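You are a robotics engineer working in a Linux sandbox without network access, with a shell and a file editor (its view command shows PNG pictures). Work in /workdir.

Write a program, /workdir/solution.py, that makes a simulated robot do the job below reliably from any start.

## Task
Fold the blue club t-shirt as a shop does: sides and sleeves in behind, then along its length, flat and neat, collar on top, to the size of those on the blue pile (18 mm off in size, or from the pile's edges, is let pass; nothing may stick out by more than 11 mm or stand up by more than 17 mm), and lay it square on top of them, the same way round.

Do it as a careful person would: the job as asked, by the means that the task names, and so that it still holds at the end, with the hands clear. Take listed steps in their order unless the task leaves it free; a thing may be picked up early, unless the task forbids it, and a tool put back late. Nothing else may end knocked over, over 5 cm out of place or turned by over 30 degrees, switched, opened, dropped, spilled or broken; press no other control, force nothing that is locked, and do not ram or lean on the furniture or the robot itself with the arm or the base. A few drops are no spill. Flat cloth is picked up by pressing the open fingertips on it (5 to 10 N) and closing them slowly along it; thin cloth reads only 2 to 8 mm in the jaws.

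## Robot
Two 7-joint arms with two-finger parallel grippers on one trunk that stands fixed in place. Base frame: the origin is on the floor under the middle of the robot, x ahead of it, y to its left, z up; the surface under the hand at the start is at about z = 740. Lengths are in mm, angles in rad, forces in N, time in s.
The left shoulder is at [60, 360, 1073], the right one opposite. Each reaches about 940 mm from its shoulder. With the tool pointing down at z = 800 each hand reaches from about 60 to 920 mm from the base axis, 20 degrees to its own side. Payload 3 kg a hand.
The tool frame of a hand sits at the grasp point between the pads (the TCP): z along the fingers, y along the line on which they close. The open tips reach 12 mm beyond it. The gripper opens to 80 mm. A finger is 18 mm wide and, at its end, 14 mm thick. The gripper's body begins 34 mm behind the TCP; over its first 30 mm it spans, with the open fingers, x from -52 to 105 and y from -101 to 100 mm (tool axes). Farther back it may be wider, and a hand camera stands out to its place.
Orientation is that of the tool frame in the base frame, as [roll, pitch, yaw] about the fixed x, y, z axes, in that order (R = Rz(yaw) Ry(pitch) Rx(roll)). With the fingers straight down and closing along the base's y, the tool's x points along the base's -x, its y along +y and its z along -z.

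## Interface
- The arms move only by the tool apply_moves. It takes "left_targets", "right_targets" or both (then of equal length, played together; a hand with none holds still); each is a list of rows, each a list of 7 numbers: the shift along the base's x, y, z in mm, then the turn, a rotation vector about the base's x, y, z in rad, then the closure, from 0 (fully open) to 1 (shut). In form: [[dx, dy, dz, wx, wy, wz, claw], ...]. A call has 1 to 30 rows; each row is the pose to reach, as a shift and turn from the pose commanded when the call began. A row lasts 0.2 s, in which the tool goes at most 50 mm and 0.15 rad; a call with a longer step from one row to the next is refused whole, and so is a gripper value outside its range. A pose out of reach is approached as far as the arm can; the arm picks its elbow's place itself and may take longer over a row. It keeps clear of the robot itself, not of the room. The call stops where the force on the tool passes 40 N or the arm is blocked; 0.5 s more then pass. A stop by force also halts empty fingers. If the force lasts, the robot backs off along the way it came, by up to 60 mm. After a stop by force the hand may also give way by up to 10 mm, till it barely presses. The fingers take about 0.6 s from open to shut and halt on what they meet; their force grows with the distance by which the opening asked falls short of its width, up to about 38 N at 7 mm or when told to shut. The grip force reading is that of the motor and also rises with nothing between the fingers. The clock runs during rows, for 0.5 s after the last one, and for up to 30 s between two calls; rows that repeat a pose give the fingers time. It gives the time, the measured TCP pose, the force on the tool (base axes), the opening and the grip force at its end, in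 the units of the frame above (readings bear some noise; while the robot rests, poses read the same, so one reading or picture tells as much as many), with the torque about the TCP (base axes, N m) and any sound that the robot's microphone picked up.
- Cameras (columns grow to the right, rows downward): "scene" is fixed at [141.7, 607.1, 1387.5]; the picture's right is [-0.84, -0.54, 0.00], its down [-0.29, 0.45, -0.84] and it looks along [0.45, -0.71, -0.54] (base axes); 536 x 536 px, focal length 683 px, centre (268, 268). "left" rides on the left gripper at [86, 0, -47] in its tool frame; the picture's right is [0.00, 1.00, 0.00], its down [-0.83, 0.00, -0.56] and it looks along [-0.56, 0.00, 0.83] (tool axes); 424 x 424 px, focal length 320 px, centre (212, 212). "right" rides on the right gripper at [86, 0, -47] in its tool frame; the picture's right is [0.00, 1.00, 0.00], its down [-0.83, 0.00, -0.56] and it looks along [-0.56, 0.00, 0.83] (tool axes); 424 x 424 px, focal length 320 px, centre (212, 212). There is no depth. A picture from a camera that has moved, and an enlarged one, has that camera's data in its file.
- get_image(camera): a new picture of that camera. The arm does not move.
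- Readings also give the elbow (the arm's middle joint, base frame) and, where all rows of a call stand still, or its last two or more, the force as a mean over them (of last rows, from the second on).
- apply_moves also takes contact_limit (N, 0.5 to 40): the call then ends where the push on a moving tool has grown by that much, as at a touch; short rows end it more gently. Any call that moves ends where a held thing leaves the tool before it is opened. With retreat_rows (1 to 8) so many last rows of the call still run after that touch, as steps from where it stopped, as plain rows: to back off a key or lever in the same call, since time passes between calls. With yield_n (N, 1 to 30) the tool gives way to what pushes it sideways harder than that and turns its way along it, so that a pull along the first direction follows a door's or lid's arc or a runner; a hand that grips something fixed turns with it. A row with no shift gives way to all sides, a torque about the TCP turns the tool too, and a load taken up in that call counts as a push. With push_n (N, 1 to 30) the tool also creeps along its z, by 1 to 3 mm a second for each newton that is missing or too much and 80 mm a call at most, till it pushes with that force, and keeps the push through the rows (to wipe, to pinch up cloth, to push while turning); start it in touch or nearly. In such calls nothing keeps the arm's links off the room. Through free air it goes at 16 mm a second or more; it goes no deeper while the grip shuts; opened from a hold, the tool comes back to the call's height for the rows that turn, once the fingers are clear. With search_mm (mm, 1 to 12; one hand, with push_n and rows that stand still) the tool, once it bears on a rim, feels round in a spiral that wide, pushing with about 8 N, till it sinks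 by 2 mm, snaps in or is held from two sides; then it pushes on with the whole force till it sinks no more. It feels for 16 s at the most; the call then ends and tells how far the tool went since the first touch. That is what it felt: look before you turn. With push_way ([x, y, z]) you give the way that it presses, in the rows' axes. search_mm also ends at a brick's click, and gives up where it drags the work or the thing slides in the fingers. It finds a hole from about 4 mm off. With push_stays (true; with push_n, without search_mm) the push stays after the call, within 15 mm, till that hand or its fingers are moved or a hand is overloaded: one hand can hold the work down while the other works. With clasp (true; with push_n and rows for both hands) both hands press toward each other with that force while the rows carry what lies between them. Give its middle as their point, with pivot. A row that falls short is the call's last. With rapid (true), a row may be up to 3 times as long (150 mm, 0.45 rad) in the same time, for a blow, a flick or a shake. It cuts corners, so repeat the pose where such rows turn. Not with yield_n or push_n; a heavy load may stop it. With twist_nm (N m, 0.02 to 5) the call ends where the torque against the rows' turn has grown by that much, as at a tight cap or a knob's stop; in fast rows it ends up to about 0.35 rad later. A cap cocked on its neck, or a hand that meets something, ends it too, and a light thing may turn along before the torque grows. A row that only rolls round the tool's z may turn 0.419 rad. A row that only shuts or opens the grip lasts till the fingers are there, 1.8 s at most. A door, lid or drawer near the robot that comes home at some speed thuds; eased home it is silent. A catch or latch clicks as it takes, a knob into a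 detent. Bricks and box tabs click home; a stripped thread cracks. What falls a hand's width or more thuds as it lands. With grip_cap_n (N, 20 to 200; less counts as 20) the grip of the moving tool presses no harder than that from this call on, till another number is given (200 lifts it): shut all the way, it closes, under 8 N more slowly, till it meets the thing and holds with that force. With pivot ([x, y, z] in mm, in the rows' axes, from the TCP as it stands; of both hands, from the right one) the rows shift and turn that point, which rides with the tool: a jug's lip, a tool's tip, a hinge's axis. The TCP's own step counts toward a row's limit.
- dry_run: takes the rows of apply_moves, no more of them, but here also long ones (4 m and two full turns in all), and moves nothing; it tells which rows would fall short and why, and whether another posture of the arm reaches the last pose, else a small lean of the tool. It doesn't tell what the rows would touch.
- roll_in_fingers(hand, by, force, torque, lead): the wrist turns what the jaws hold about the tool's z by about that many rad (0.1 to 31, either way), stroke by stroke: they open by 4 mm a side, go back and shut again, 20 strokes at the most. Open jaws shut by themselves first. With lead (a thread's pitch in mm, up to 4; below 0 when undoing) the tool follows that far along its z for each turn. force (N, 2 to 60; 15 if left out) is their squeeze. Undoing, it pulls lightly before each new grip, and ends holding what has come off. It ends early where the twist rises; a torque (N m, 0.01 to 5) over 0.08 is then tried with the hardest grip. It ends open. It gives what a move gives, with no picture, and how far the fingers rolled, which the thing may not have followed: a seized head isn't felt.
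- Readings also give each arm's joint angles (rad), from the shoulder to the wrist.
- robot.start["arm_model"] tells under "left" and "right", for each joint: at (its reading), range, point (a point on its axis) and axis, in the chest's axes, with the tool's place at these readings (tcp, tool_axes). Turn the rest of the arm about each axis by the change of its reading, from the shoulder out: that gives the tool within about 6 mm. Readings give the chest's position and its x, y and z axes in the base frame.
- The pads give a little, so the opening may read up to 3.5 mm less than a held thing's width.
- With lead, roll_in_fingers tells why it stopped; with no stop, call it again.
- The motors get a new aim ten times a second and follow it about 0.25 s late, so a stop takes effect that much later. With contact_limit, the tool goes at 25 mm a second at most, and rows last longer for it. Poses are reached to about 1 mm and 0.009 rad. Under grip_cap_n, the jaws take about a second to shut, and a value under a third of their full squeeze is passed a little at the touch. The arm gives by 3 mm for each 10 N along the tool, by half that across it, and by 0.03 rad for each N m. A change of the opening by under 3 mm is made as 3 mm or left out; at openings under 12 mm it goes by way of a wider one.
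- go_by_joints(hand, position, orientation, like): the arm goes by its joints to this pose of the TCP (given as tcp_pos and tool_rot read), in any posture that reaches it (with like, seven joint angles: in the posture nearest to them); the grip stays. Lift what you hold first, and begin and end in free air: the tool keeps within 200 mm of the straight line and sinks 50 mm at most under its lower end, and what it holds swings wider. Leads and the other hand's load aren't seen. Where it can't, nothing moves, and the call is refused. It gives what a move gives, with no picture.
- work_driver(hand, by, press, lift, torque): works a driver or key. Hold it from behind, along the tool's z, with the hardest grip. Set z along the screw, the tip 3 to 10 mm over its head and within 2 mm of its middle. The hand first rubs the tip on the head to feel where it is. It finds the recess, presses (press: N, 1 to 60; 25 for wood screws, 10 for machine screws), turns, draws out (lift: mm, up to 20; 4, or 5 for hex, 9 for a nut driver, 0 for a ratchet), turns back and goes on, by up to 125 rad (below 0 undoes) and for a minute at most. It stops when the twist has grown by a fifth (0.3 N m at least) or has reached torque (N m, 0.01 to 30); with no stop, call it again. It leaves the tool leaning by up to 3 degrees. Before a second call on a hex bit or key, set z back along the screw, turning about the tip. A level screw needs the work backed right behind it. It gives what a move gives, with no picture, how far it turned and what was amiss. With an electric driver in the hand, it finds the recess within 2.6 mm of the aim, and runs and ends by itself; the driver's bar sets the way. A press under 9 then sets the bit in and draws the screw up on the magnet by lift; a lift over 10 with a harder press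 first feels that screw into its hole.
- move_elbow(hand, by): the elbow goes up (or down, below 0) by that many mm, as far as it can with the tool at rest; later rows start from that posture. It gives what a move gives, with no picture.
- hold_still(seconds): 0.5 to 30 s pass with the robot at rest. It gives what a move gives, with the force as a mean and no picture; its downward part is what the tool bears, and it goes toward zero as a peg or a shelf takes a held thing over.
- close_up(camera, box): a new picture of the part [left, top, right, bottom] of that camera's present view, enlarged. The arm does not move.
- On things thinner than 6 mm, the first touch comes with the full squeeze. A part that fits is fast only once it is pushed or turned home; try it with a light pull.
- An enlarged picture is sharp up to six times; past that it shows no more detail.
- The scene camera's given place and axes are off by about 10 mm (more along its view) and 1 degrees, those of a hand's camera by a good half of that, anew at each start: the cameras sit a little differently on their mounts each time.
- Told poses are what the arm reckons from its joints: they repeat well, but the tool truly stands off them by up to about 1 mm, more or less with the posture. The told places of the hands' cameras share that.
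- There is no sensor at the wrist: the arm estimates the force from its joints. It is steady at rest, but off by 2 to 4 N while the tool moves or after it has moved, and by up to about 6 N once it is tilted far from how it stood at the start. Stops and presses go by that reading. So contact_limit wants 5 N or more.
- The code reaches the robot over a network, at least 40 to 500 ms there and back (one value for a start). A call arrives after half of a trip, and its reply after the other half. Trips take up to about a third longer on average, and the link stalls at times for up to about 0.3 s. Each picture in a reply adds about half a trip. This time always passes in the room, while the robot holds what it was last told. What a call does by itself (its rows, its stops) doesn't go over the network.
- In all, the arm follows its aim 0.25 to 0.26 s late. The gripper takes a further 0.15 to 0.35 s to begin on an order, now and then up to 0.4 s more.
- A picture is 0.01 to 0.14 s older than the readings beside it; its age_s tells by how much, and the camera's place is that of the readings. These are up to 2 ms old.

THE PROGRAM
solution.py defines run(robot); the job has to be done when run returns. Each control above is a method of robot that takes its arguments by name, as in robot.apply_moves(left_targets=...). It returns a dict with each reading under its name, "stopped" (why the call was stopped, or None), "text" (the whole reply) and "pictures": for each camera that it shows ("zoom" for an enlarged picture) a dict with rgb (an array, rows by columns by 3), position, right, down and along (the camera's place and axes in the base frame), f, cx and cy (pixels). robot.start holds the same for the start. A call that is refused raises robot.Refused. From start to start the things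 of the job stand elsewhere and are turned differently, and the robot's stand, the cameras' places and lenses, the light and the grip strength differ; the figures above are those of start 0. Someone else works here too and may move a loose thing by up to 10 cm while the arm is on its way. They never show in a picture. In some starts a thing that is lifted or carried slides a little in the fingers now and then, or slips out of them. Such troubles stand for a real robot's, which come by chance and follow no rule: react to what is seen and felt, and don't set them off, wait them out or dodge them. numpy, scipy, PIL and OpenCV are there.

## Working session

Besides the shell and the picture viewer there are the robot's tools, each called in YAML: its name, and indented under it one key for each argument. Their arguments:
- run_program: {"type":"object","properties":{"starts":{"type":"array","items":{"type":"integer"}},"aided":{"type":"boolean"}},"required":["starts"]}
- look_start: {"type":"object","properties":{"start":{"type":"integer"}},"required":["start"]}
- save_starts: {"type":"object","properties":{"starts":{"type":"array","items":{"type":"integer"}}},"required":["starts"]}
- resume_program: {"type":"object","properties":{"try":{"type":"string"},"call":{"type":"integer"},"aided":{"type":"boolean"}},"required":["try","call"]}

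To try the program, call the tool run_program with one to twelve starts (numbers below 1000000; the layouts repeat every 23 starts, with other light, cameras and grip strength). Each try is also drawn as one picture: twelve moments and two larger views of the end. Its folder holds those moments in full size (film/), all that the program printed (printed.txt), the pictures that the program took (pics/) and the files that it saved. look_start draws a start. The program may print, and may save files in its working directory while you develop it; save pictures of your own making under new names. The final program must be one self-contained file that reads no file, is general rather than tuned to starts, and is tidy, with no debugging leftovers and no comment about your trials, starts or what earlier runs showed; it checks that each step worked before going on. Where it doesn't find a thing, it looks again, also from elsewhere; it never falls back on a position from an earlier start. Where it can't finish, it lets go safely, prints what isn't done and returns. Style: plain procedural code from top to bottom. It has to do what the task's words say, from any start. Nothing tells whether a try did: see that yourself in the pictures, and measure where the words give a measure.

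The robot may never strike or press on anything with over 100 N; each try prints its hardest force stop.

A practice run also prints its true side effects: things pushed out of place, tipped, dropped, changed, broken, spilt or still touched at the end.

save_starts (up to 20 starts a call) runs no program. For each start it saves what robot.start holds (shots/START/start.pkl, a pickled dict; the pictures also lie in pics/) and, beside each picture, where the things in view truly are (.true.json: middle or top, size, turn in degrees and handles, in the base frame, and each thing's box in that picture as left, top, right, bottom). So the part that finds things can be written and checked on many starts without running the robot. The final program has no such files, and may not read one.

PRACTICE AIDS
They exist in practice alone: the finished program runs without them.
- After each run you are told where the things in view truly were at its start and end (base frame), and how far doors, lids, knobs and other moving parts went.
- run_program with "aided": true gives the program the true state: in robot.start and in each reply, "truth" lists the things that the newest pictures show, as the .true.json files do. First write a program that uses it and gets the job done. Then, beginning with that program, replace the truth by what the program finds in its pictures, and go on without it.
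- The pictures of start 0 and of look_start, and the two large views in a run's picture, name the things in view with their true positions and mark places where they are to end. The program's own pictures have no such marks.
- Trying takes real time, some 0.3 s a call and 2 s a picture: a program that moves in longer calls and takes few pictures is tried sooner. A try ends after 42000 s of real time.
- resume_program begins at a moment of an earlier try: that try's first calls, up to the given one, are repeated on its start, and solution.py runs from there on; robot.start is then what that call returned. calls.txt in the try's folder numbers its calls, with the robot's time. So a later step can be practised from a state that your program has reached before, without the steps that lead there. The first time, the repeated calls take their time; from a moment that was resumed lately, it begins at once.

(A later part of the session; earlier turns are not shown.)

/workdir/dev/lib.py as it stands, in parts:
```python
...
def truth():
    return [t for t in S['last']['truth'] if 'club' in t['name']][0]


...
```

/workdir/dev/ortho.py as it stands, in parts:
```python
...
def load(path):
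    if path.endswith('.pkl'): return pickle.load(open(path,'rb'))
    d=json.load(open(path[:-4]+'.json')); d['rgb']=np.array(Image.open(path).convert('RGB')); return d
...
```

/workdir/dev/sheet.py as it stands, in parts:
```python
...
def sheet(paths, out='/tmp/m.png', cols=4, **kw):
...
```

View /tmp/a.png

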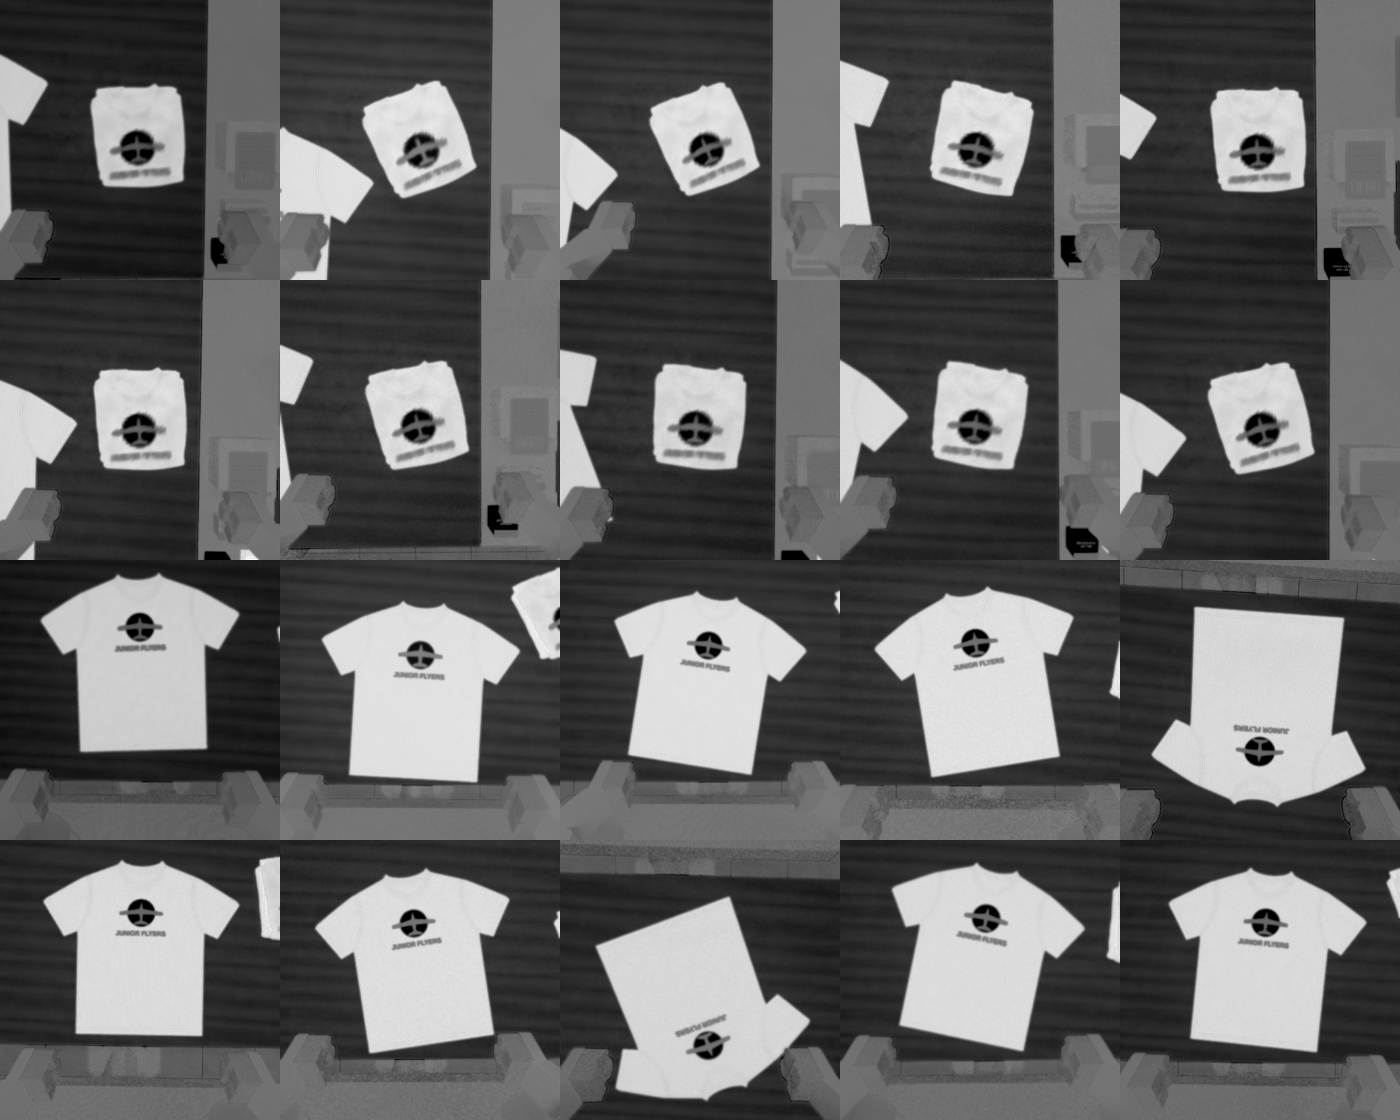

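```bash
cd /workdir; ls; ls dev; cat dev/lib.py; cat dev/mk.sh; cat dev/e3.py
```

```text
__pycache__
dev
pics
runs
shots
solution.py
start0
e1.py
e2.py
e3.py
e4.py
e5.py
lib.py
mk.sh
ortho.py
sheet.py
vis.py
import time
import pickle
import numpy as np
import cv2
from scipy.spatial.transform import Rotation as Rot

HANDS = ('left', 'right')
DOWN = Rot.from_matrix([[-1, 0, 0], [0, 1, 0], [0, 0, -1]])
S = {}


def ori(yaw=0.0, pitch=0.0, roll=0.0):
    """yaw about z; pitch>0 points the fingers back toward the robot; degrees"""
    return Rot.from_euler('z', yaw, degrees=True) * Rot.from_euler('y', pitch, degrees=True) * Rot.from_euler('x', roll, degrees=True) * DOWN


def note(rep):
    S['last'] = rep
    for h in HANDS:
        if h + '_tcp_pos' in rep:
            S[h + 'p'] = np.array(rep[h + '_tcp_pos'], float)
            S[h + 'r'] = Rot.from_euler('xyz', rep[h + '_tool_rot'])
    return rep


def init(robot):
    S['robot'] = robot
    S['t0'] = time.time()
    note(robot.start)
    for h in HANDS:
        S[h + 'c'] = float(np.clip(1 - robot.start[h + '_gripper_width'] / 80, 0, 1))
        if robot.start[h + '_gripper_width'] < 20 and robot.start[h + '_gripper_force'] > 5:
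            S[h + 'c'] = 1.0


def log(*a):
    with open('log.txt', 'a') as f:
        print(*a, file=f)


def show(tag=''):
    r = S['last']
    log(f"[{tag}] t={r.get('time')} real={time.time()-S['t0']:.0f} stop={r.get('stopped')} pics={list(r.get('pictures', {}))}")
    for h in HANDS:
        log('    ', h, r.get(h + '_tcp_pos'), 'F', r.get(h + '_force'), 'w', r.get(h + '_gripper_width'), r.get(h + '_gripper_force'))
    for t in r.get('truth', []) or []:
        if isinstance(t, dict) and 'club' in t.get('name', ''):
            log('    ', {k: v for k, v in t.items() if k not in ('box', 'name', 'corners')})


def move(left=None, right=None, step=40.0, turn=0.12, **kw):
    """each: list of (pos, rot, claw) waypoints (None keeps)"""
    ways = {h: w for h, w in zip(HANDS, (left, right)) if w is not None}
    ways = {h: ([w] if isinstance(w, tuple) else w) for h, w in ways.items()}
    n = len(next(iter(ways.values())))
    cur = {h: (S[h + 'p'], S[h + 'r'], S[h + 'c']) for h in ways}
    base = dict(cur)
    poses = {h: [] for h in ways}
    for i in range(n):
        nxt = {}
        k = 1
        for h in ways:
            p, r, c = ways[h][i]
            nxt[h] = (cur[h][0] if p is None else np.array(p, float), cur[h][1] if r is None else r, cur[h][2] if c is None else c)
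            k = max(k, int(np.ceil(np.linalg.norm(nxt[h][0] - cur[h][0]) / step - 1e-6)), int(np.ceil((nxt[h][1] * cur[h][1].inv()).magnitude() / turn - 1e-6)))
        for h in ways:
            rv = (nxt[h][1] * cur[h][1].inv()).as_rotvec()
            for j in range(1, k + 1):
                a = j / k
                poses[h].append((cur[h][0] + a * (nxt[h][0] - cur[h][0]), Rot.from_rotvec(a * rv) * cur[h][1], cur[h][2] + a * (nxt[h][2] - cur[h][2])))
        cur = nxt
    total = len(next(iter(poses.values())))
    for a in range(0, total, 30):
        args = {}
        for h in ways:
            args[h + '_targets'] = [[*map(float, p - base[h][0]), *map(float, (r * base[h][1].inv()).as_rotvec()), float(np.clip(c, 0, 1))] for p, r, c in poses[h][a:a + 30]]
            base[h] = poses[h][min(a + 29, total - 1)]
            S[h + 'c'] = base[h][2]
        rep = note(S['robot'].apply_moves(**args, **kw))
        if rep['stopped']:
            break
    return rep


def snap(cam, name):
    rep = S['robot'].get_image(camera=cam)
    pic = rep['pictures'][cam]
    pickle.dump(pic, open(f'{name}.pkl', 'wb'))
    return pic


def variant(robot):
    xs = [603.6, 646.5, 528.3, 568.8, 560.0, 539.3, 662.7, 552.7, 594.5, 620.6, 587.1, 505.1]
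    return int(np.argmin(np.abs(np.array(xs) - robot.start['left_tcp_pos'][0])))


def truth():
    return [t for t in S['last']['truth'] if 'club' in t['name']][0]


def v3(p, z):
    return np.array([p[0], p[1], z], float)
#!/bin/bash
cat /workdir/dev/lib.py "$@" > /workdir/solution.py
python3 -m py_compile /workdir/solution.py

def overhead(name, y):
    move(left=((470, y, 1200), ori(0, 30), 0), right=((400, -380, 1000), ori(0), 0), step=50, turn=0.15)
    snap('left', name)
    show(name)


def pinch(pl, pr, rl, rr, opening, rows, force=7):
    c = 1 - opening / 80
    move(left=[(v3(pl, 860), rl, c), (v3(pl, 772), rl, c)], right=[(v3(pr, 860), rr, c), (v3(pr, 772), rr, c)], step=50, turn=0.15)
    move(left=(v3(pl, 757), rl, c), right=(v3(pr, 757), rr, c), step=8, contact_limit=6)
    cs = [c] * 3 + list(np.linspace(c, 1, rows + 1)[1:])
    move(left=[(None, None, x) for x in cs], right=[(None, None, x) for x in cs], push_n=force, push_way=[0, 0, -1])
    show('pinched')


def side_fold(pl, pr, out, V, drag, name):
    ax = (pl - pr) / np.linalg.norm(pl - pr)
    yaw = np.degrees(np.arctan2(ax[1], ax[0]))
    sgn = np.sign(np.cross(v3(ax, 0), v3(out, 0))[2])
    pinch(pl, pr, ori(yaw), ori(yaw), V['open'], V['rows'])
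    st = ax * V['stretch'] / 2
    H = V['H']
    def way(p, s):
        return [(v3(p + s * st - out * 15, 780), None, None), (v3(p + s * st - out * (H - 10), 755 + H), None, None)]
    move(left=way(pl, 1), right=way(pr, -1), step=30)
    show('top'); snap('scene', name + '_top')
    rt = ori(yaw, 0, -sgn * V['tilt'])
    def way2(p, s):
        return [(v3(p + s * st - out * 10, 768), rt, None), (v3(p + s * st + out * drag, 760), rt, None)]
    move(left=way2(pl, 1), right=way2(pr, -1), step=25)
    show('laid'); snap('scene', name + '_laid'); snap('right', name + '_laidR')
    move(left=(None, None, 0.75), right=(None, None, 0.75))
    move(left=(S['leftp'] + v3(out * 10, 50), None, None), right=(S['rightp'] + v3(out * 10, 50), None, None), step=25)
    show('released')


def run(robot):
    init(robot)
    base = dict(open=30, rows=2, stretch=4, H=185, tilt=15, lopen=40)
    VS = [{}, dict(rows=1), dict(open=22), dict(open=40, lopen=60), dict(stretch=10), dict(stretch=0),
          dict(tilt=0), dict(H=200, lopen=30), dict(rows=4), dict(open=22, stretch=10, rows=1), dict(stretch=18), dict(tilt=22, lopen=80)]
    V = {**base, **VS[variant(robot)]}
    log(V)
    t = truth()
    hem = np.mean(t['own_corners'][:2], 0)[:2]
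    u = np.array(t['neck'][:2]) - hem; u /= np.linalg.norm(u)
    v = np.array([-u[1], u[0]])
    W = 104
    side_fold(hem + 450 * u + W * v, hem + 14 * u + W * v, v, V, 130, 'f1')
    overhead('o1', 0)
    t = truth()
    c = np.array(t['own_corners'])[:, :2]
    neck = np.array(t['neck'][:2])
    d = neck - c[1]
    a = np.arctan2(d[1], d[0]) - np.arctan2(182.5, 484)
    u = np.array([np.cos(a), np.sin(a)]); v = np.array([-u[1], u[0]])
    hem = c[1] + 182.5 * v
    side_fold(hem + 450 * u - W * v, hem + 14 * u - W * v, -v, V, 3, 'f2')
    overhead('o2', hem[1])
    m = hem + 245 * u
    yaw = np.degrees(a)
    pl, pr = m + 90 * v, m - 90 * v
    pinch(pl, pr, ori(yaw - 90), ori(yaw + 90), V['lopen'], V['rows'], 9)
    def way(p, s):
        p = p + s * v * V['stretch'] / 4
        return [(v3(p, 790), None, None), (v3(p + 60 * u, 1030), None, None), (v3(p + 200 * u, 1030), None, None)]
    move(left=way(pl, 1), right=way(pr, -1), step=30)
    show('hang'); snap('scene', 'f3_top')
    def way(p, s):
        p = p + s * v * V['stretch'] / 4
        return [(v3(p + 200 * u, 1000), None, None), (v3(p - 60 * u, 780), None, None), (v3(p - 90 * u, 768), None, None)]
    move(left=way(pl, 1), right=way(pr, -1), step=25)
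    show('laid'); snap('scene', 'f3_laid')
    move(left=(None, None, 0.7), right=(None, None, 0.7))
    move(left=(S['leftp'] + v3(-u * 10, 50), None, None), right=(S['rightp'] + v3(-u * 10, 50), None, None), step=25)
    overhead('o3', hem[1])
```

```bash
cd /workdir; cat dev/e4.py; cat dev/e5.py; cat dev/vis.py; cat dev/ortho.py; cat dev/sheet.py; ls runs
```

```text
def overhead(name, y):
    move(left=((470, y, 1200), ori(0, 30), 0), right=((400, -380, 1000), ori(0), 0), step=50, turn=0.15)
    snap('left', name)
    show(name)


def pinch(pl, pr, rl, rr, opening, rows, force=7):
    c = 1 - opening / 80
    move(left=[(v3(pl, 860), rl, c), (v3(pl, 772), rl, c)], right=[(v3(pr, 860), rr, c), (v3(pr, 772), rr, c)], step=50, turn=0.15)
    move(left=(v3(pl, 757), rl, c), right=(v3(pr, 757), rr, c), step=8, contact_limit=6)
    cs = [c] * 3 + list(np.linspace(c, 1, rows + 1)[1:])
    move(left=[(None, None, x) for x in cs], right=[(None, None, x) for x in cs], push_n=force, push_way=[0, 0, -1])
    show('pinched')



def pair(m, v, half, way, **kw):
    """way: list of (xy offset, z)"""
    return move(left=[(v3(m + half * v + d, z), None, None) for d, z in way], right=[(v3(m - half * v + d, z), None, None) for d, z in way], **kw)


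def release(back):
    move(left=[(S['leftp'] + [0, 0, 0.5 * k], None, 0.72) for k in range(1, 6)] + [(S['leftp'] + v3(back, 50), None, None)],
         right=[(S['rightp'] + [0, 0, 0.5 * k], None, 0.72) for k in range(1, 6)] + [(S['rightp'] + v3(back, 50), None, None)], step=25)
    show('released')


def run(robot):
    init(robot)
    note(robot.hold_still(seconds=0.5))
    var = int(np.argmin(np.abs(np.array([55.6, 50.3, 57.0, 48.7]) - robot.start['time'])))
    log('variant', var)
    t = truth()
    hem = np.mean(t['own_corners'][:2], 0)[:2]
    u = np.array(t['neck'][:2]) - hem; u /= np.linalg.norm(u)
    v = np.array([-u[1], u[0]])
    yaw = np.degrees(np.arctan2(u[1], u[0]))
    rl, rr = ori(yaw - 90), ori(yaw + 90)
    half = 80
    if var == 3:
        m = hem + 243 * u
        half = 72
        pinch(m + half * v, m - half * v, rl, rr, 50, 1, 9)
        pair(m, v, half + 1, [(0 * u, 790), (130 * u, 930), (150 * u, 1000), (110 * u, 985), (-70 * u, 790), (-110 * u, 768)], step=30)
        show('laid'); release(-10 * u); overhead('o4', hem[1])
        return
    a = [108, 108, 140][var]
    m = hem + a * u
    pinch(m + half * v, m - half * v, rl, rr, 40, 1, 9)
    pair(m, v, half + 1, [(10 * u, 775), ((a + 5) * u, 765 + a), ((a - 10) * u, 755 + a), (0 * u, 764)], step=25)
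    show('tucked'); snap('scene', 'tucked')
    release(-5 * u)
    overhead('o3', hem[1])
    t = truth()
    neck = np.array(t['neck'][:2]); tip = np.mean(t['own_corners'][:2], 0)[:2]
    if var == 0:
        m = neck - (484 - 245) * u
        pinch(m + half * v, m - half * v, rl, rr, 30, 1, 9)
        d = (tip - m) @ u - 238
        pair(m, v, half + 1, [(-10 * u, 775), (0.3 * d * u, 830), (0.7 * d * u, 830)], step=25)
        show('mid'); snap('scene', 'mid')
        pair(m, v, half + 1, [((d + 10) * u, 775), (d * u, 768)], step=25)
    else:
        m = neck - 40 * u
        pinch(m + half * v, m - half * v, rl, rr, 30, 1, 9)
        e = (tip - m) @ u - 36
        pair(m, v, half + 1, [(-10 * u, 780), ((e - 20) * u, 850), ((e - 130) * u, 910), ((e - 190) * u, 940)], step=25)
        show('mid'); snap('scene', 'mid')
        pair(m, v, half + 1, [((e - 120) * u, 900), ((e - 20) * u, 790), (e * u, 768)], step=25)
    show('laid'); snap('scene', 'laid')
    release(0 * u)
    overhead('o4', hem[1])

def cam_pose(c, yaw, pitch=34):
    r = ori(yaw, pitch)
    return np.array(c, float) - r.apply([86, 0, -47]), r, 0


def look(h, c, yaw, name, pitch=34):
    p, r, _ = cam_pose(c, yaw, pitch)
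    rep = move(**{h: (p, r, 0)}, step=120, turn=0.3, rapid=True)
    log(name, np.round(S[h + 'p'] - p), round((S[h + 'r'] * r.inv()).magnitude(), 3), rep['time'], rep['stopped'], [l for l in rep['text'].split('\n') if 'reach' in l])
    snap(h, name)


def run(robot):
    init(robot)
    th = robot.start['truth']
    pickle.dump(th, open('truth.pkl', 'wb'))
    c = truth()['centre']
    pile = max([t for t in th if 'folded' in t['name']], key=lambda t: t['centre'][2])['centre']
    move(right=((400, -500, 1100), ori(0), 0), step=50)
    look('left', (430, c[1], 1290), 0, 'l0', 28)
    look('left', (540, c[1] + 120, 1130), -90, 'l1', 25)
    look('left', (470, c[1], 1340), -180, 'l2')
    look('left', (560, c[1], 1100), -180, 'l3')
    move(left=((400, 500, 1100), ori(-180), 0), step=50)
    look('right', (430, c[1], 1290), 0, 'r0', 28)
    look('right', (540, c[1] - 120, 1130), 90, 'r1', 25)
    look('right', (470, c[1], 1340), 180, 'r2')
    look('right', (560, c[1], 1100), 180, 'r3')
    look('right', (pile[0], pile[1], 1250), 180, 'p0')
    z = robot.close_up(camera='right', box=[112, 112, 312, 312])['pictures']['zoom']
    pickle.dump(z, open('p0z.pkl', 'wb'))
    look('right', (pile[0], pile[1], 1100), 180, 'p1')
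    look('right', (pile[0], pile[1] + 150, 1100), 180, 'p2')
    look('right', (pile[0] + 20, pile[1] + 250, 900), 180, 'p3', 0)
    look('left', (pile[0] - 150, pile[1] + 450, 1000), -100, 'p4', -20)
    pickle.dump(S['last']['truth'], open('truth2.pkl', 'wb'))
import numpy as np
import cv2
from scipy.optimize import least_squares
from scipy.spatial.transform import Rotation as Rot

TABLE = 740.0
MOUNT_ERROR = {'left': np.zeros(6), 'right': np.zeros(6)}


def axes(yaw):
    """Unit vectors along a heading (degrees) and to the left of it."""
    a = np.radians(yaw)
    return np.array([np.cos(a), np.sin(a)]), np.array([-np.sin(a), np.cos(a)])


def camera_frame(pic, error=None):
    """Place and axes (as columns) of a picture's camera, corrected for its mount."""
    error = MOUNT_ERROR[pic['hand']] if error is None else error
    told = np.column_stack([pic['right'], pic['down'], pic['along']])
    return np.array(pic['position']) + told @ error[3:], told @ Rot.from_rotvec(error[:3]).as_matrix()


def to_pixels(pic, points):
    place, frame = camera_frame(pic)
    p = (points - place) @ frame
    return p[..., :2] / np.maximum(p[..., 2:], 1.0) * pic['f'] + [pic['cx'] - 0.5, pic['cy'] - 0.5]


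def to_plane(pic, pixels, z, error=None):
    place, frame = camera_frame(pic, error)
    p = (np.asarray(pixels, float) - [pic['cx'] - 0.5, pic['cy'] - 0.5]) / pic['f']
    rays = np.concatenate([p, np.ones_like(p[..., :1])], -1) @ frame.T
    return (place + rays * (z - place[2]) / rays[..., 2:])[..., :2]


def top_view(pic, image, centre, yaw, z, half):
    """Resample an image on the plane at height z, 1 mm a pixel; rows run along the heading, columns to its left."""
    u, v = axes(yaw)
    steps = np.arange(-half, half + 1.0)
    xy = centre + steps[:, None, None] * u + steps[None, :, None] * v
    px = to_pixels(pic, np.dstack([xy, np.full(xy.shape[:2], z)])).astype(np.float32)
    return cv2.remap(image, px[..., 0], px[..., 1], cv2.INTER_LINEAR)


def in_sight(pic):
    """1 where a picture shows the room, 0 at its rim and behind the open fingers."""
    h, w = pic['rgb'].shape[:2]
    seen = np.zeros((h, w), np.float32)
    seen[2:-2, 2:-2] = 1
    seen[int(0.73 * h):, :int(0.24 * w)] = 0
    seen[int(0.73 * h):, int(0.76 * w):] = 0
    return seen


def blueness(pic):
    rgb = cv2.GaussianBlur(pic['rgb'].astype(np.float32), (0, 0), 0.6)
    return (rgb[..., 2] - rgb[..., 0]) / (rgb[..., 2] + rgb[..., 0] + 20)
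import numpy as np, cv2, pickle, json, sys
from PIL import Image
def load(path):
    if path.endswith('.pkl'): return pickle.load(open(path,'rb'))
    d=json.load(open(path[:-4]+'.json')); d['rgb']=np.array(Image.open(path).convert('RGB')); return d
def ortho(pic,z=742,x0=150,x1=1000,y0=-750,y1=600,res=1.0):
    xs=np.arange(x1,x0,-res); ys=np.arange(y1,y0,-res)
    X,Y=np.meshgrid(xs,ys,indexing='ij')
    P=np.stack([X,Y,np.full_like(X,z)],-1)-np.array(pic['position'])
    d=P@np.array(pic['along'])
    u=pic['cx']+pic['f']*(P@np.array(pic['right']))/d-0.5
    v=pic['cy']+pic['f']*(P@np.array(pic['down']))/d-0.5
    u[d<1]=-9
    return cv2.remap(pic['rgb'],u.astype('f4'),v.astype('f4'),cv2.INTER_CUBIC)
def grid(im,x0=150,x1=1000,y0=-750,y1=600,res=1.0,step=50):
    im=im.copy(); o=im.copy()
    for x in range(int(np.ceil(x0/step))*step,int(x1),step):
        r=int((x1-x)/res); cv2.line(o,(0,r),(im.shape[1],r),(255,255,255),1)
    for y in range(int(np.ceil(y0/step))*step,int(y1),step):
        c=int((y1-y)/res); cv2.line(o,(c,0),(c,im.shape[0]),(255,255,255),1)
    im=cv2.addWeighted(im,0.8,o,0.2,0)
    for x in range(int(np.ceil(x0/step))*step,int(x1),step):
        cv2.putText(im,str(x),(0,int((x1-x)/res)),0,0.4,(255,255,0),1)
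    for y in range(int(np.ceil(y0/step))*step,int(y1),step):
        cv2.putText(im,str(y),(int((y1-y)/res),12),0,0.4,(255,255,0),1)
    return im
import sys, glob
from ortho import *
def sheet(paths, out='/tmp/m.png', cols=4, **kw):
    ims=[]
    for p in paths:
        try: pic=load(p)
        except Exception as e: continue
        if kw.get('raw'): im=cv2.resize(pic['rgb'],(kw['raw'],)*2,interpolation=cv2.INTER_AREA)
        else:
            k={a:b for a,b in kw.items() if a!='z'}
            im=grid(ortho(pic,**kw),**k)
        im=np.clip(255*(im/255.)**0.75,0,255).astype('u1')
        cv2.putText(im,'/'.join(p.split('/')[-2:])[:-4],(30,im.shape[0]-8),0,0.5,(255,255,255),1)
        ims.append(im)
    while len(ims)%cols: ims.append(np.zeros_like(ims[0]))
    Image.fromarray(np.vstack([np.hstack(ims[i:i+cols]) for i in range(0,len(ims),cols)])).save(out)
ST=[6,29,52,75,98,121,144,167,190,213,236,259]
002_start1
004_start0
005_start29
005_start52
005_start6
005_start75
007_start121
007_start144
007_start167
007_start190
007_start213
007_start236
007_start259
007_start29
007_start52
007_start6
007_start75
007_start98
008_start6
009_start75
010_start0
010_start1
010_start12
010_start18
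010_start19
010_start21
010_start3
010_start5
010_start7
010_start9
```

View /workdir/start0/pics/000_scene.png

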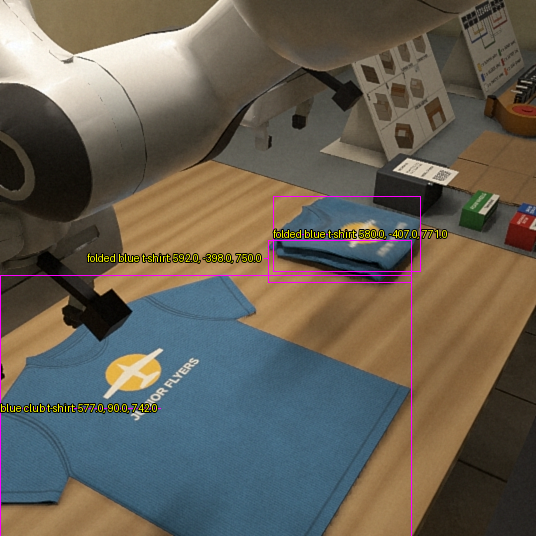

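```bash
cd /workdir/dev; python3 -c "
from sheet import *
import pickle
sheet(['../runs/010_start0/%s.pkl'%n for n in ['l0','l1','l2','l3','r2','p0','p1','p2']],raw=400)
for t in pickle.load(open('../runs/010_start0/truth.pkl','rb')): print(t)
"; cat ../runs/010_start0/log.txt; cat ../runs/009_start75/log.txt
```

```text
{'name': 'blue club t-shirt', 'centre': [577.0, 90.0, 742.0], 'corners': [[311.0, 263.0, 742.0], [324.0, -102.0, 743.0], [713.0, -180.0, 743.0], [694.0, 368.0, 743.0]], 'top_z': 747.0, 'own_corners': [[311.0, 263.0, 742.0], [324.0, -102.0, 743.0], [713.0, -180.0, 743.0], [694.0, 368.0, 743.0]], 'lies_open': 1.0, 'neck': [801.0, 97.0, 742.0]}
{'name': 'folded blue t-shirt', 'centre': [580.0, -407.0, 771.0], 'size': [215.0, 244.0, 21.0], 'yaw': -84.0, 'tilt': 0, 'foot_top_z': [761.0, 781.0]}
{'name': 'folded blue t-shirt', 'centre': [592.0, -398.0, 750.0], 'size': [215.0, 244.0, 21.0], 'yaw': -87.0, 'tilt': 0, 'foot_top_z': [738.0, 762.0]}
l0 [ 0. -1.  0.] 0.006 3.7 None []
l1 [-0.  0.  0.] 0.01 5.6 None []
l2 [ 0.  0. -0.] 0.004 7.4 None []
l3 [-0.  0. -0.] 0.005 8.8 None []
r0 [-0. -1.  0.] 0.004 13.3 None []
r1 [ 0.  1. -0.] 0.008 15.2 None []
r2 [ 1. -0. -2.] 0.005 17.8 None []
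r3 [ 0. -1.  1.] 0.003 19.2 None []
p0 [-1. -0. -0.] 0.007 21.0 None []
p1 [-0.  1.  0.] 0.007 22.1 None []
p2 [ 1. -0.  0.] 0.006 23.1 None []
p3 [-0.  1. -1.] 0.005 24.4 None []
p4 [ 0. 13.  2.] 0.036 26.2 None ['left hand out of reach, approached as far as the arm can: row 5 (row 5: the arm would meet the other arm; short by 14.0 mm and 0.035 rad)']
variant 1
[pinched] t=60.7 real=134 stop=None pics=[]
     left [371.1, 116.0, 756.5] F [0.9, 1.8, 11.1] w 6.1 22.3
     right [369.7, -43.2, 757.2] F [-1.8, 1.4, 8.4] w 7.3 22.7
     {'centre': [509.0, 34.0, 746.0], 'top_z': 764.0, 'own_corners': [[278.0, 92.0, 741.0], [276.0, -17.0, 742.0], [632.0, 87.0, 745.0], [624.0, -16.0, 741.0]], 'lies_open': 0.51, 'neck': [725.0, 33.0, 742.0]}
[tucked] t=64.3 real=224 stop=None pics=[]
     left [370.8, 117.9, 762.8] F [2.5, -0.7, 5.5] w 6.1 22.4
     right [370.0, -45.0, 762.9] F [-0.6, 0.5, 6.4] w 7.2 21.7
     {'centre': [520.0, 34.0, 747.0], 'top_z': 769.0, 'own_corners': [[445.0, 92.0, 744.0], [435.0, -22.0, 745.0], [632.0, 87.0, 745.0], [624.0, -16.0, 741.0]], 'lies_open': 0.43, 'neck': [724.0, 33.0, 742.0]}
[released] t=68.4 real=324 stop=None pics=[]
     left [364.6, 118.3, 809.8] F [0.1, -0.2, 0.2] w 22.1 0.1
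     right [365.6, -46.4, 811.3] F [0.0, -0.2, 2.5] w 22.2 0.0
     {'centre': [521.0, 34.0, 748.0], 'top_z': 773.0, 'own_corners': [[447.0, 92.0, 743.0], [435.0, -22.0, 745.0], [631.0, 87.0, 745.0], [623.0, -16.0, 741.0]], 'lies_open': 0.43, 'neck': [724.0, 33.0, 742.0]}
[o3] t=71.5 real=332 stop=None pics=[]
     left [470.1, 36.3, 1201.5] F [-0.4, 1.4, -0.4] w 80.0 0.1
     right [399.3, -380.0, 1001.2] F [-1.7, 0.0, 3.1] w 79.6 0.0
     {'centre': [521.0, 34.0, 748.0], 'top_z': 773.0, 'own_corners': [[447.0, 92.0, 743.0], [435.0, -22.0, 745.0], [631.0, 87.0, 745.0], [623.0, -16.0, 741.0]], 'lies_open': 0.43, 'neck': [724.0, 33.0, 742.0]}
[pinched] t=84.1 real=530 stop=None pics=[]
     left [685.5, 112.3, 756.3] F [-0.3, -1.8, 8.9] w 2.9 6.6
     right [684.5, -47.2, 757.2] F [-2.5, 2.6, 9.0] w 3.4 38.6
     {'centre': [529.0, 34.0, 748.0], 'top_z': 775.0, 'own_corners': [[448.0, 92.0, 744.0], [436.0, -22.0, 745.0], [642.0, 85.0, 745.0], [631.0, -16.0, 741.0]], 'lies_open': 0.42, 'neck': [720.0, 30.0, 743.0]}
[mid] t=90.3 real=646 stop=None pics=[]
     left [214.6, 115.8, 935.5] F [1.4, -1.0, -1.2] w 2.4 4.2
     right [214.1, -47.2, 936.4] F [-1.5, 0.8, 1.8] w 3.3 39.5
     {'centre': [261.0, 35.0, 799.0], 'top_z': 934.0, 'own_corners': [[434.0, 94.0, 745.0], [426.0, -19.0, 750.0], [270.0, -50.0, 761.0], [232.0, 65.0, 777.0]], 'lies_open': 0.28, 'neck': [246.0, 26.0, 902.0]}
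[laid] t=94.4 real=726 stop=None pics=[]
     left [406.1, 115.7, 767.9] F [-0.9, 0.2, 1.1] w 2.4 4.6
     right [404.7, -47.1, 768.5] F [-0.3, 0.6, 3.8] w 3.3 38.7
     {'centre': [326.0, 35.0, 757.0], 'top_z': 793.0, 'own_corners': [[437.0, 90.0, 745.0], [434.0, -15.0, 744.0], [288.0, -48.0, 749.0], [265.0, 73.0, 761.0]], 'lies_open': 0.24, 'neck': [410.0, 33.0, 747.0]}
[released] t=97.5 real=790 stop=None pics=[]
     left [405.9, 115.8, 817.4] F [0.0, -0.7, -0.6] w 22.3 0.1
     right [405.0, -47.1, 818.2] F [-2.4, 1.9, 3.0] w 22.3 0.0
     {'centre': [323.0, 36.0, 757.0], 'top_z': 792.0, 'own_corners': [[439.0, 91.0, 744.0], [434.0, -15.0, 744.0], [287.0, -48.0, 749.0], [261.0, 72.0, 760.0]], 'lies_open': 0.24, 'neck': [414.0, 32.0, 747.0]}
[o4] t=100.7 real=799 stop=None pics=[]
     left [469.5, 35.5, 1200.9] F [0.5, -0.4, -1.0] w 80.0 0.1
     right [399.4, -380.4, 1000.6] F [-1.8, 2.3, 1.6] w 79.5 0.0
     {'centre': [323.0, 36.0, 757.0], 'top_z': 792.0, 'own_corners': [[439.0, 91.0, 744.0], [434.0, -15.0, 744.0], [287.0, -48.0, 749.0], [261.0, 72.0, 760.0]], 'lies_open': 0.24, 'neck': [414.0, 32.0, 747.0]}
```

View /tmp/m.png

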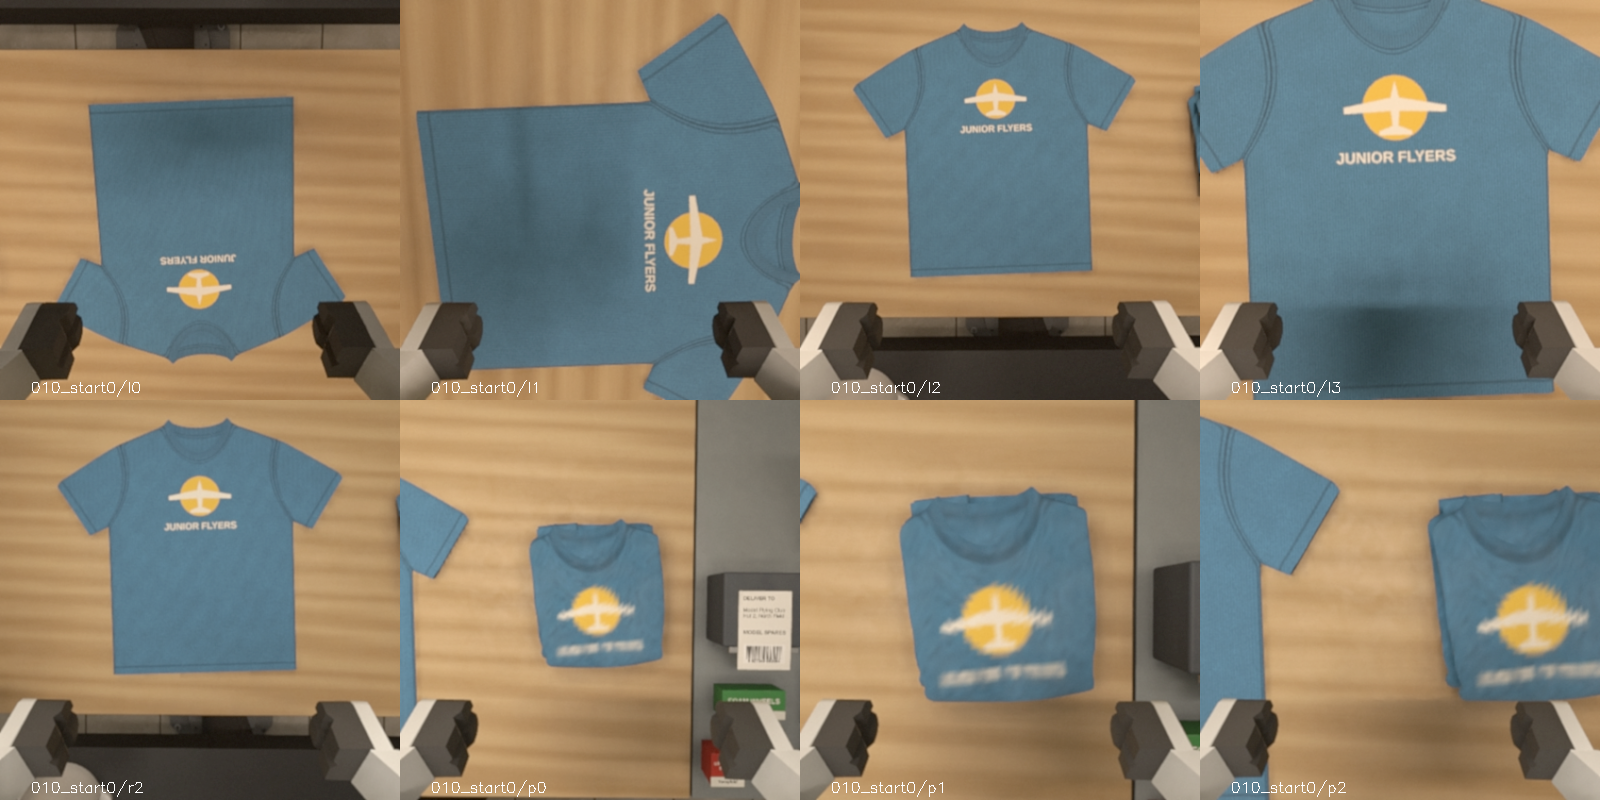

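```bash
cd /workdir; ls shots/0 shots/0/pics; python3 -c "
import json,glob,numpy as np
for s in range(23):
    T={}
    for f in glob.glob(f'shots/{s}/**/*.true.json',recursive=True):
        d=json.load(open(f))
        d=d if isinstance(d,list) else d.get('things',d)
        for t in d:
            T[(t['name'],round(t['centre'][2]))]=t
    sh=[t for k,t in T.items() if 'club' in k[0]][0]
    ps=sorted([t for k,t in T.items() if 'folded' in k[0]],key=lambda t:-t['centre'][2])
    hem=np.mean(sh['own_corners'][:2],0)[:2]; u=np.array(sh['neck'][:2])-hem
    print(s,np.round(hem),round(np.degrees(np.arctan2(u[1],u[0])),1),round(np.linalg.norm(u)),[(p['centre'],p['yaw']+90,p['size']) for p in ps[:1]],len(ps))
"
```

```text
shots/0:
pics
start.pkl

shots/0/pics:
000_left.json
000_left.png
000_left.true.json
000_right.json
000_right.png
000_right.true.json
000_scene.json
000_scene.png
000_scene.true.json
0 [318.  80.] 2.0 484 [([580.0, -407.0, 771.0], 6.0, [215.0, 244.0, 21.0])] 2
1 [248.  10.] -2.7 484 [([717.0, -397.0, 771.0], 25.0, [215.0, 244.0, 21.0])] 2
2 [250.  26.] 2.9 484 [([714.0, -428.0, 771.0], 0.0, [215.0, 244.0, 21.0])] 2
3 [274. -90.] 8.4 484 [([555.0, -565.0, 771.0], 15.0, [215.0, 244.0, 21.0])] 2
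4 [300.  89.] -8.9 483 [([525.0, -415.0, 771.0], 5.0, [215.0, 244.0, 21.0])] 2
5 [342.  40.] 20.9 484 [([655.0, -333.0, 771.0], -3.0, [215.0, 244.0, 21.0])] 2
6 [254. -92.] -1.5 484 [([545.0, -524.0, 771.0], 8.0, [215.0, 244.0, 21.0])] 2
7 [293. 100.] -12.2 484 [([603.0, -425.0, 771.0], -8.0, [215.0, 244.0, 21.0])] 2
8 [272.  28.] 2.7 484 [([595.0, -447.0, 771.0], 9.0, [215.0, 244.0, 21.0])] 2
9 [280. -60.] -5.4 484 [([677.0, -556.0, 771.0], 17.0, [215.0, 244.0, 21.0])] 2
10 [296. -12.] 2.1 484 [([550.0, -425.0, 771.0], -9.0, [215.0, 244.0, 21.0])] 2
11 [299. -18.] -9.9 484 [([565.0, -496.0, 771.0], -1.0, [215.0, 244.0, 21.0])] 2
12 [278.  99.] -9.2 484 [([697.0, -452.0, 771.0], 24.0, [215.0, 244.0, 21.0])] 2
13 [318. -96.] 5.5 484 [([645.0, -511.0, 771.0], 9.0, [215.0, 244.0, 21.0])] 2
14 [293. -18.] 3.1 484 [([679.0, -449.0, 771.0], -11.0, [215.0, 244.0, 21.0])] 2
15 [286. -50.] 6.8 483 [([676.0, -491.0, 771.0], -7.0, [215.0, 244.0, 21.0])] 1
16 [266.  -5.] 1.8 484 [([697.0, -410.0, 771.0], 3.0, [215.0, 244.0, 21.0])] 2
17 [284.  -2.] 2.4 484 [([665.0, -410.0, 771.0], -10.0, [215.0, 244.0, 21.0])] 2
18 [ 283. -115.] 9.5 484 [([564.0, -547.0, 771.0], -12.0, [215.0, 244.0, 21.0])] 2
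19 [272. 144.] -0.3 484 [([593.0, -384.0, 771.0], 4.0, [215.0, 244.0, 21.0])] 2
20 [282.  74.] -9.8 484 [([655.0, -451.0, 771.0], 10.0, [215.0, 244.0, 21.0])] 2
21 [312. -88.] -0.1 484 [([703.0, -525.0, 771.0], 5.0, [215.0, 244.0, 21.0])] 2
22 [320. -58.] -5.0 484 [([617.0, -561.0, 771.0], 7.0, [215.0, 244.0, 21.0])] 2
```

```bash
cd /workdir/dev; python3 -c "
from sheet import *
sheet(['../runs/007_start6/o1.pkl','../runs/007_start6/o2.pkl','../runs/009_start75/o3.pkl','../runs/007_start6/o3.pkl','../runs/007_start75/o3.pkl','../runs/008_start6/o4.pkl'],cols=3,x0=180,x1=800,y0=-250,y1=250,res=1.0,z=748)
"; cat ../runs/008_start6/log.txt | cut -c1-260 | tail -28
```

```text
[released] t=77.4 real=410 stop=None pics=[]
     left [362.6, 119.8, 809.4] F [-0.9, 0.4, -1.5] w 22.3 0.2
     right [362.2, -43.0, 811.4] F [-0.5, -0.6, -0.3] w 22.8 0.0
     {'centre': [518.0, 35.0, 749.0], 'top_z': 775.0, 'own_corners': [[432.0, 82.0, 742.0], [430.0, -18.0, 744.0], [630.0, 85.0, 745.0], [624.0, -17.0, 741.0]], 'lies_open': 0.43, 'neck': [721.0, 30.0, 742.0]}
[o3] t=80.7 real=417 stop=None pics=[]
     left [469.3, 39.5, 1200.1] F [1.4, 1.4, -1.2] w 80.0 0.1
     right [399.4, -380.5, 999.9] F [-1.4, 0.8, 1.0] w 80.0 0.1
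     {'centre': [518.0, 35.0, 749.0], 'top_z': 775.0, 'own_corners': [[432.0, 82.0, 742.0], [430.0, -18.0, 744.0], [630.0, 85.0, 745.0], [624.0, -17.0, 741.0]], 'lies_open': 0.43, 'neck': [721.0, 30.0, 742.0]}
[pinched] t=93.3 real=602 stop=None pics=[]
     left [483.3, 110.1, 756.5] F [-1.4, -0.4, 9.1] w 3.8 3.5
     right [482.0, -48.4, 756.7] F [-1.3, 0.8, 9.2] w 3.8 4.1
     {'centre': [516.0, 33.0, 748.0], 'top_z': 778.0, 'own_corners': [[433.0, 82.0, 741.0], [431.0, -18.0, 744.0], [624.0, 83.0, 745.0], [615.0, -20.0, 741.0]], 'lies_open': 0.42, 'neck': [712.0, 25.0, 742.0]}
[mid] t=95.0 real=632 stop=stopped in row 4 (left hand): the held thing left the tool; the commanded pose is now the measured one pics=[]
     left [417.1, 113.3, 809.2] F [-0.3, 1.0, 0.0] w 0.0 18.2
     right [416.9, -50.9, 809.7] F [-1.4, 0.5, 1.6] w 2.2 23.0
     {'centre': [477.0, 13.0, 753.0], 'top_z': 805.0, 'own_corners': [[425.0, 78.0, 743.0], [415.0, -26.0, 745.0], [587.0, 37.0, 745.0], [549.0, -56.0, 741.0]], 'lies_open': 0.37, 'neck': [649.0, -47.0, 742.0]}
[laid] t=99.4 real=707 stop=None pics=[]
     left [193.7, 113.1, 767.7] F [1.0, 1.8, -0.1] w 0.0 18.1
     right [192.0, -47.4, 767.6] F [-0.4, 0.0, 0.7] w 2.2 23.3
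     {'centre': [296.0, -19.0, 745.0], 'top_z': 779.0, 'own_corners': [[290.0, 50.0, 744.0], [227.0, -24.0, 741.0], [399.0, -46.0, 745.0], [325.0, -110.0, 741.0]], 'lies_open': 0.32, 'neck': [413.0, -151.0, 742.0]}
[released] t=103.0 real=761 stop=None pics=[]
     left [193.7, 112.9, 797.3] F [1.1, 1.7, -0.2] w 22.1 0.1
     right [192.7, -48.5, 817.5] F [-1.4, -0.4, 0.3] w 22.2 0.0
     {'centre': [296.0, -17.0, 743.0], 'top_z': 779.0, 'own_corners': [[288.0, 51.0, 744.0], [225.0, -20.0, 731.0], [399.0, -46.0, 745.0], [325.0, -110.0, 741.0]], 'lies_open': 0.33, 'neck': [413.0, -150.0, 742.0]}
[o4] t=104.3 real=765 stop=None pics=[]
     left [193.4, 113.0, 797.3] F [0.9, 1.6, -0.7] w 28.1 0.1
     right [210.7, -78.1, 834.2] F [-1.7, 0.1, 1.4] w 27.1 0.1
     {'centre': [296.0, -17.0, 743.0], 'top_z': 779.0, 'own_corners': [[288.0, 51.0, 744.0], [225.0, -20.0, 731.0], [399.0, -46.0, 745.0], [325.0, -110.0, 741.0]], 'lies_open': 0.33, 'neck': [413.0, -150.0, 742.0]}
```

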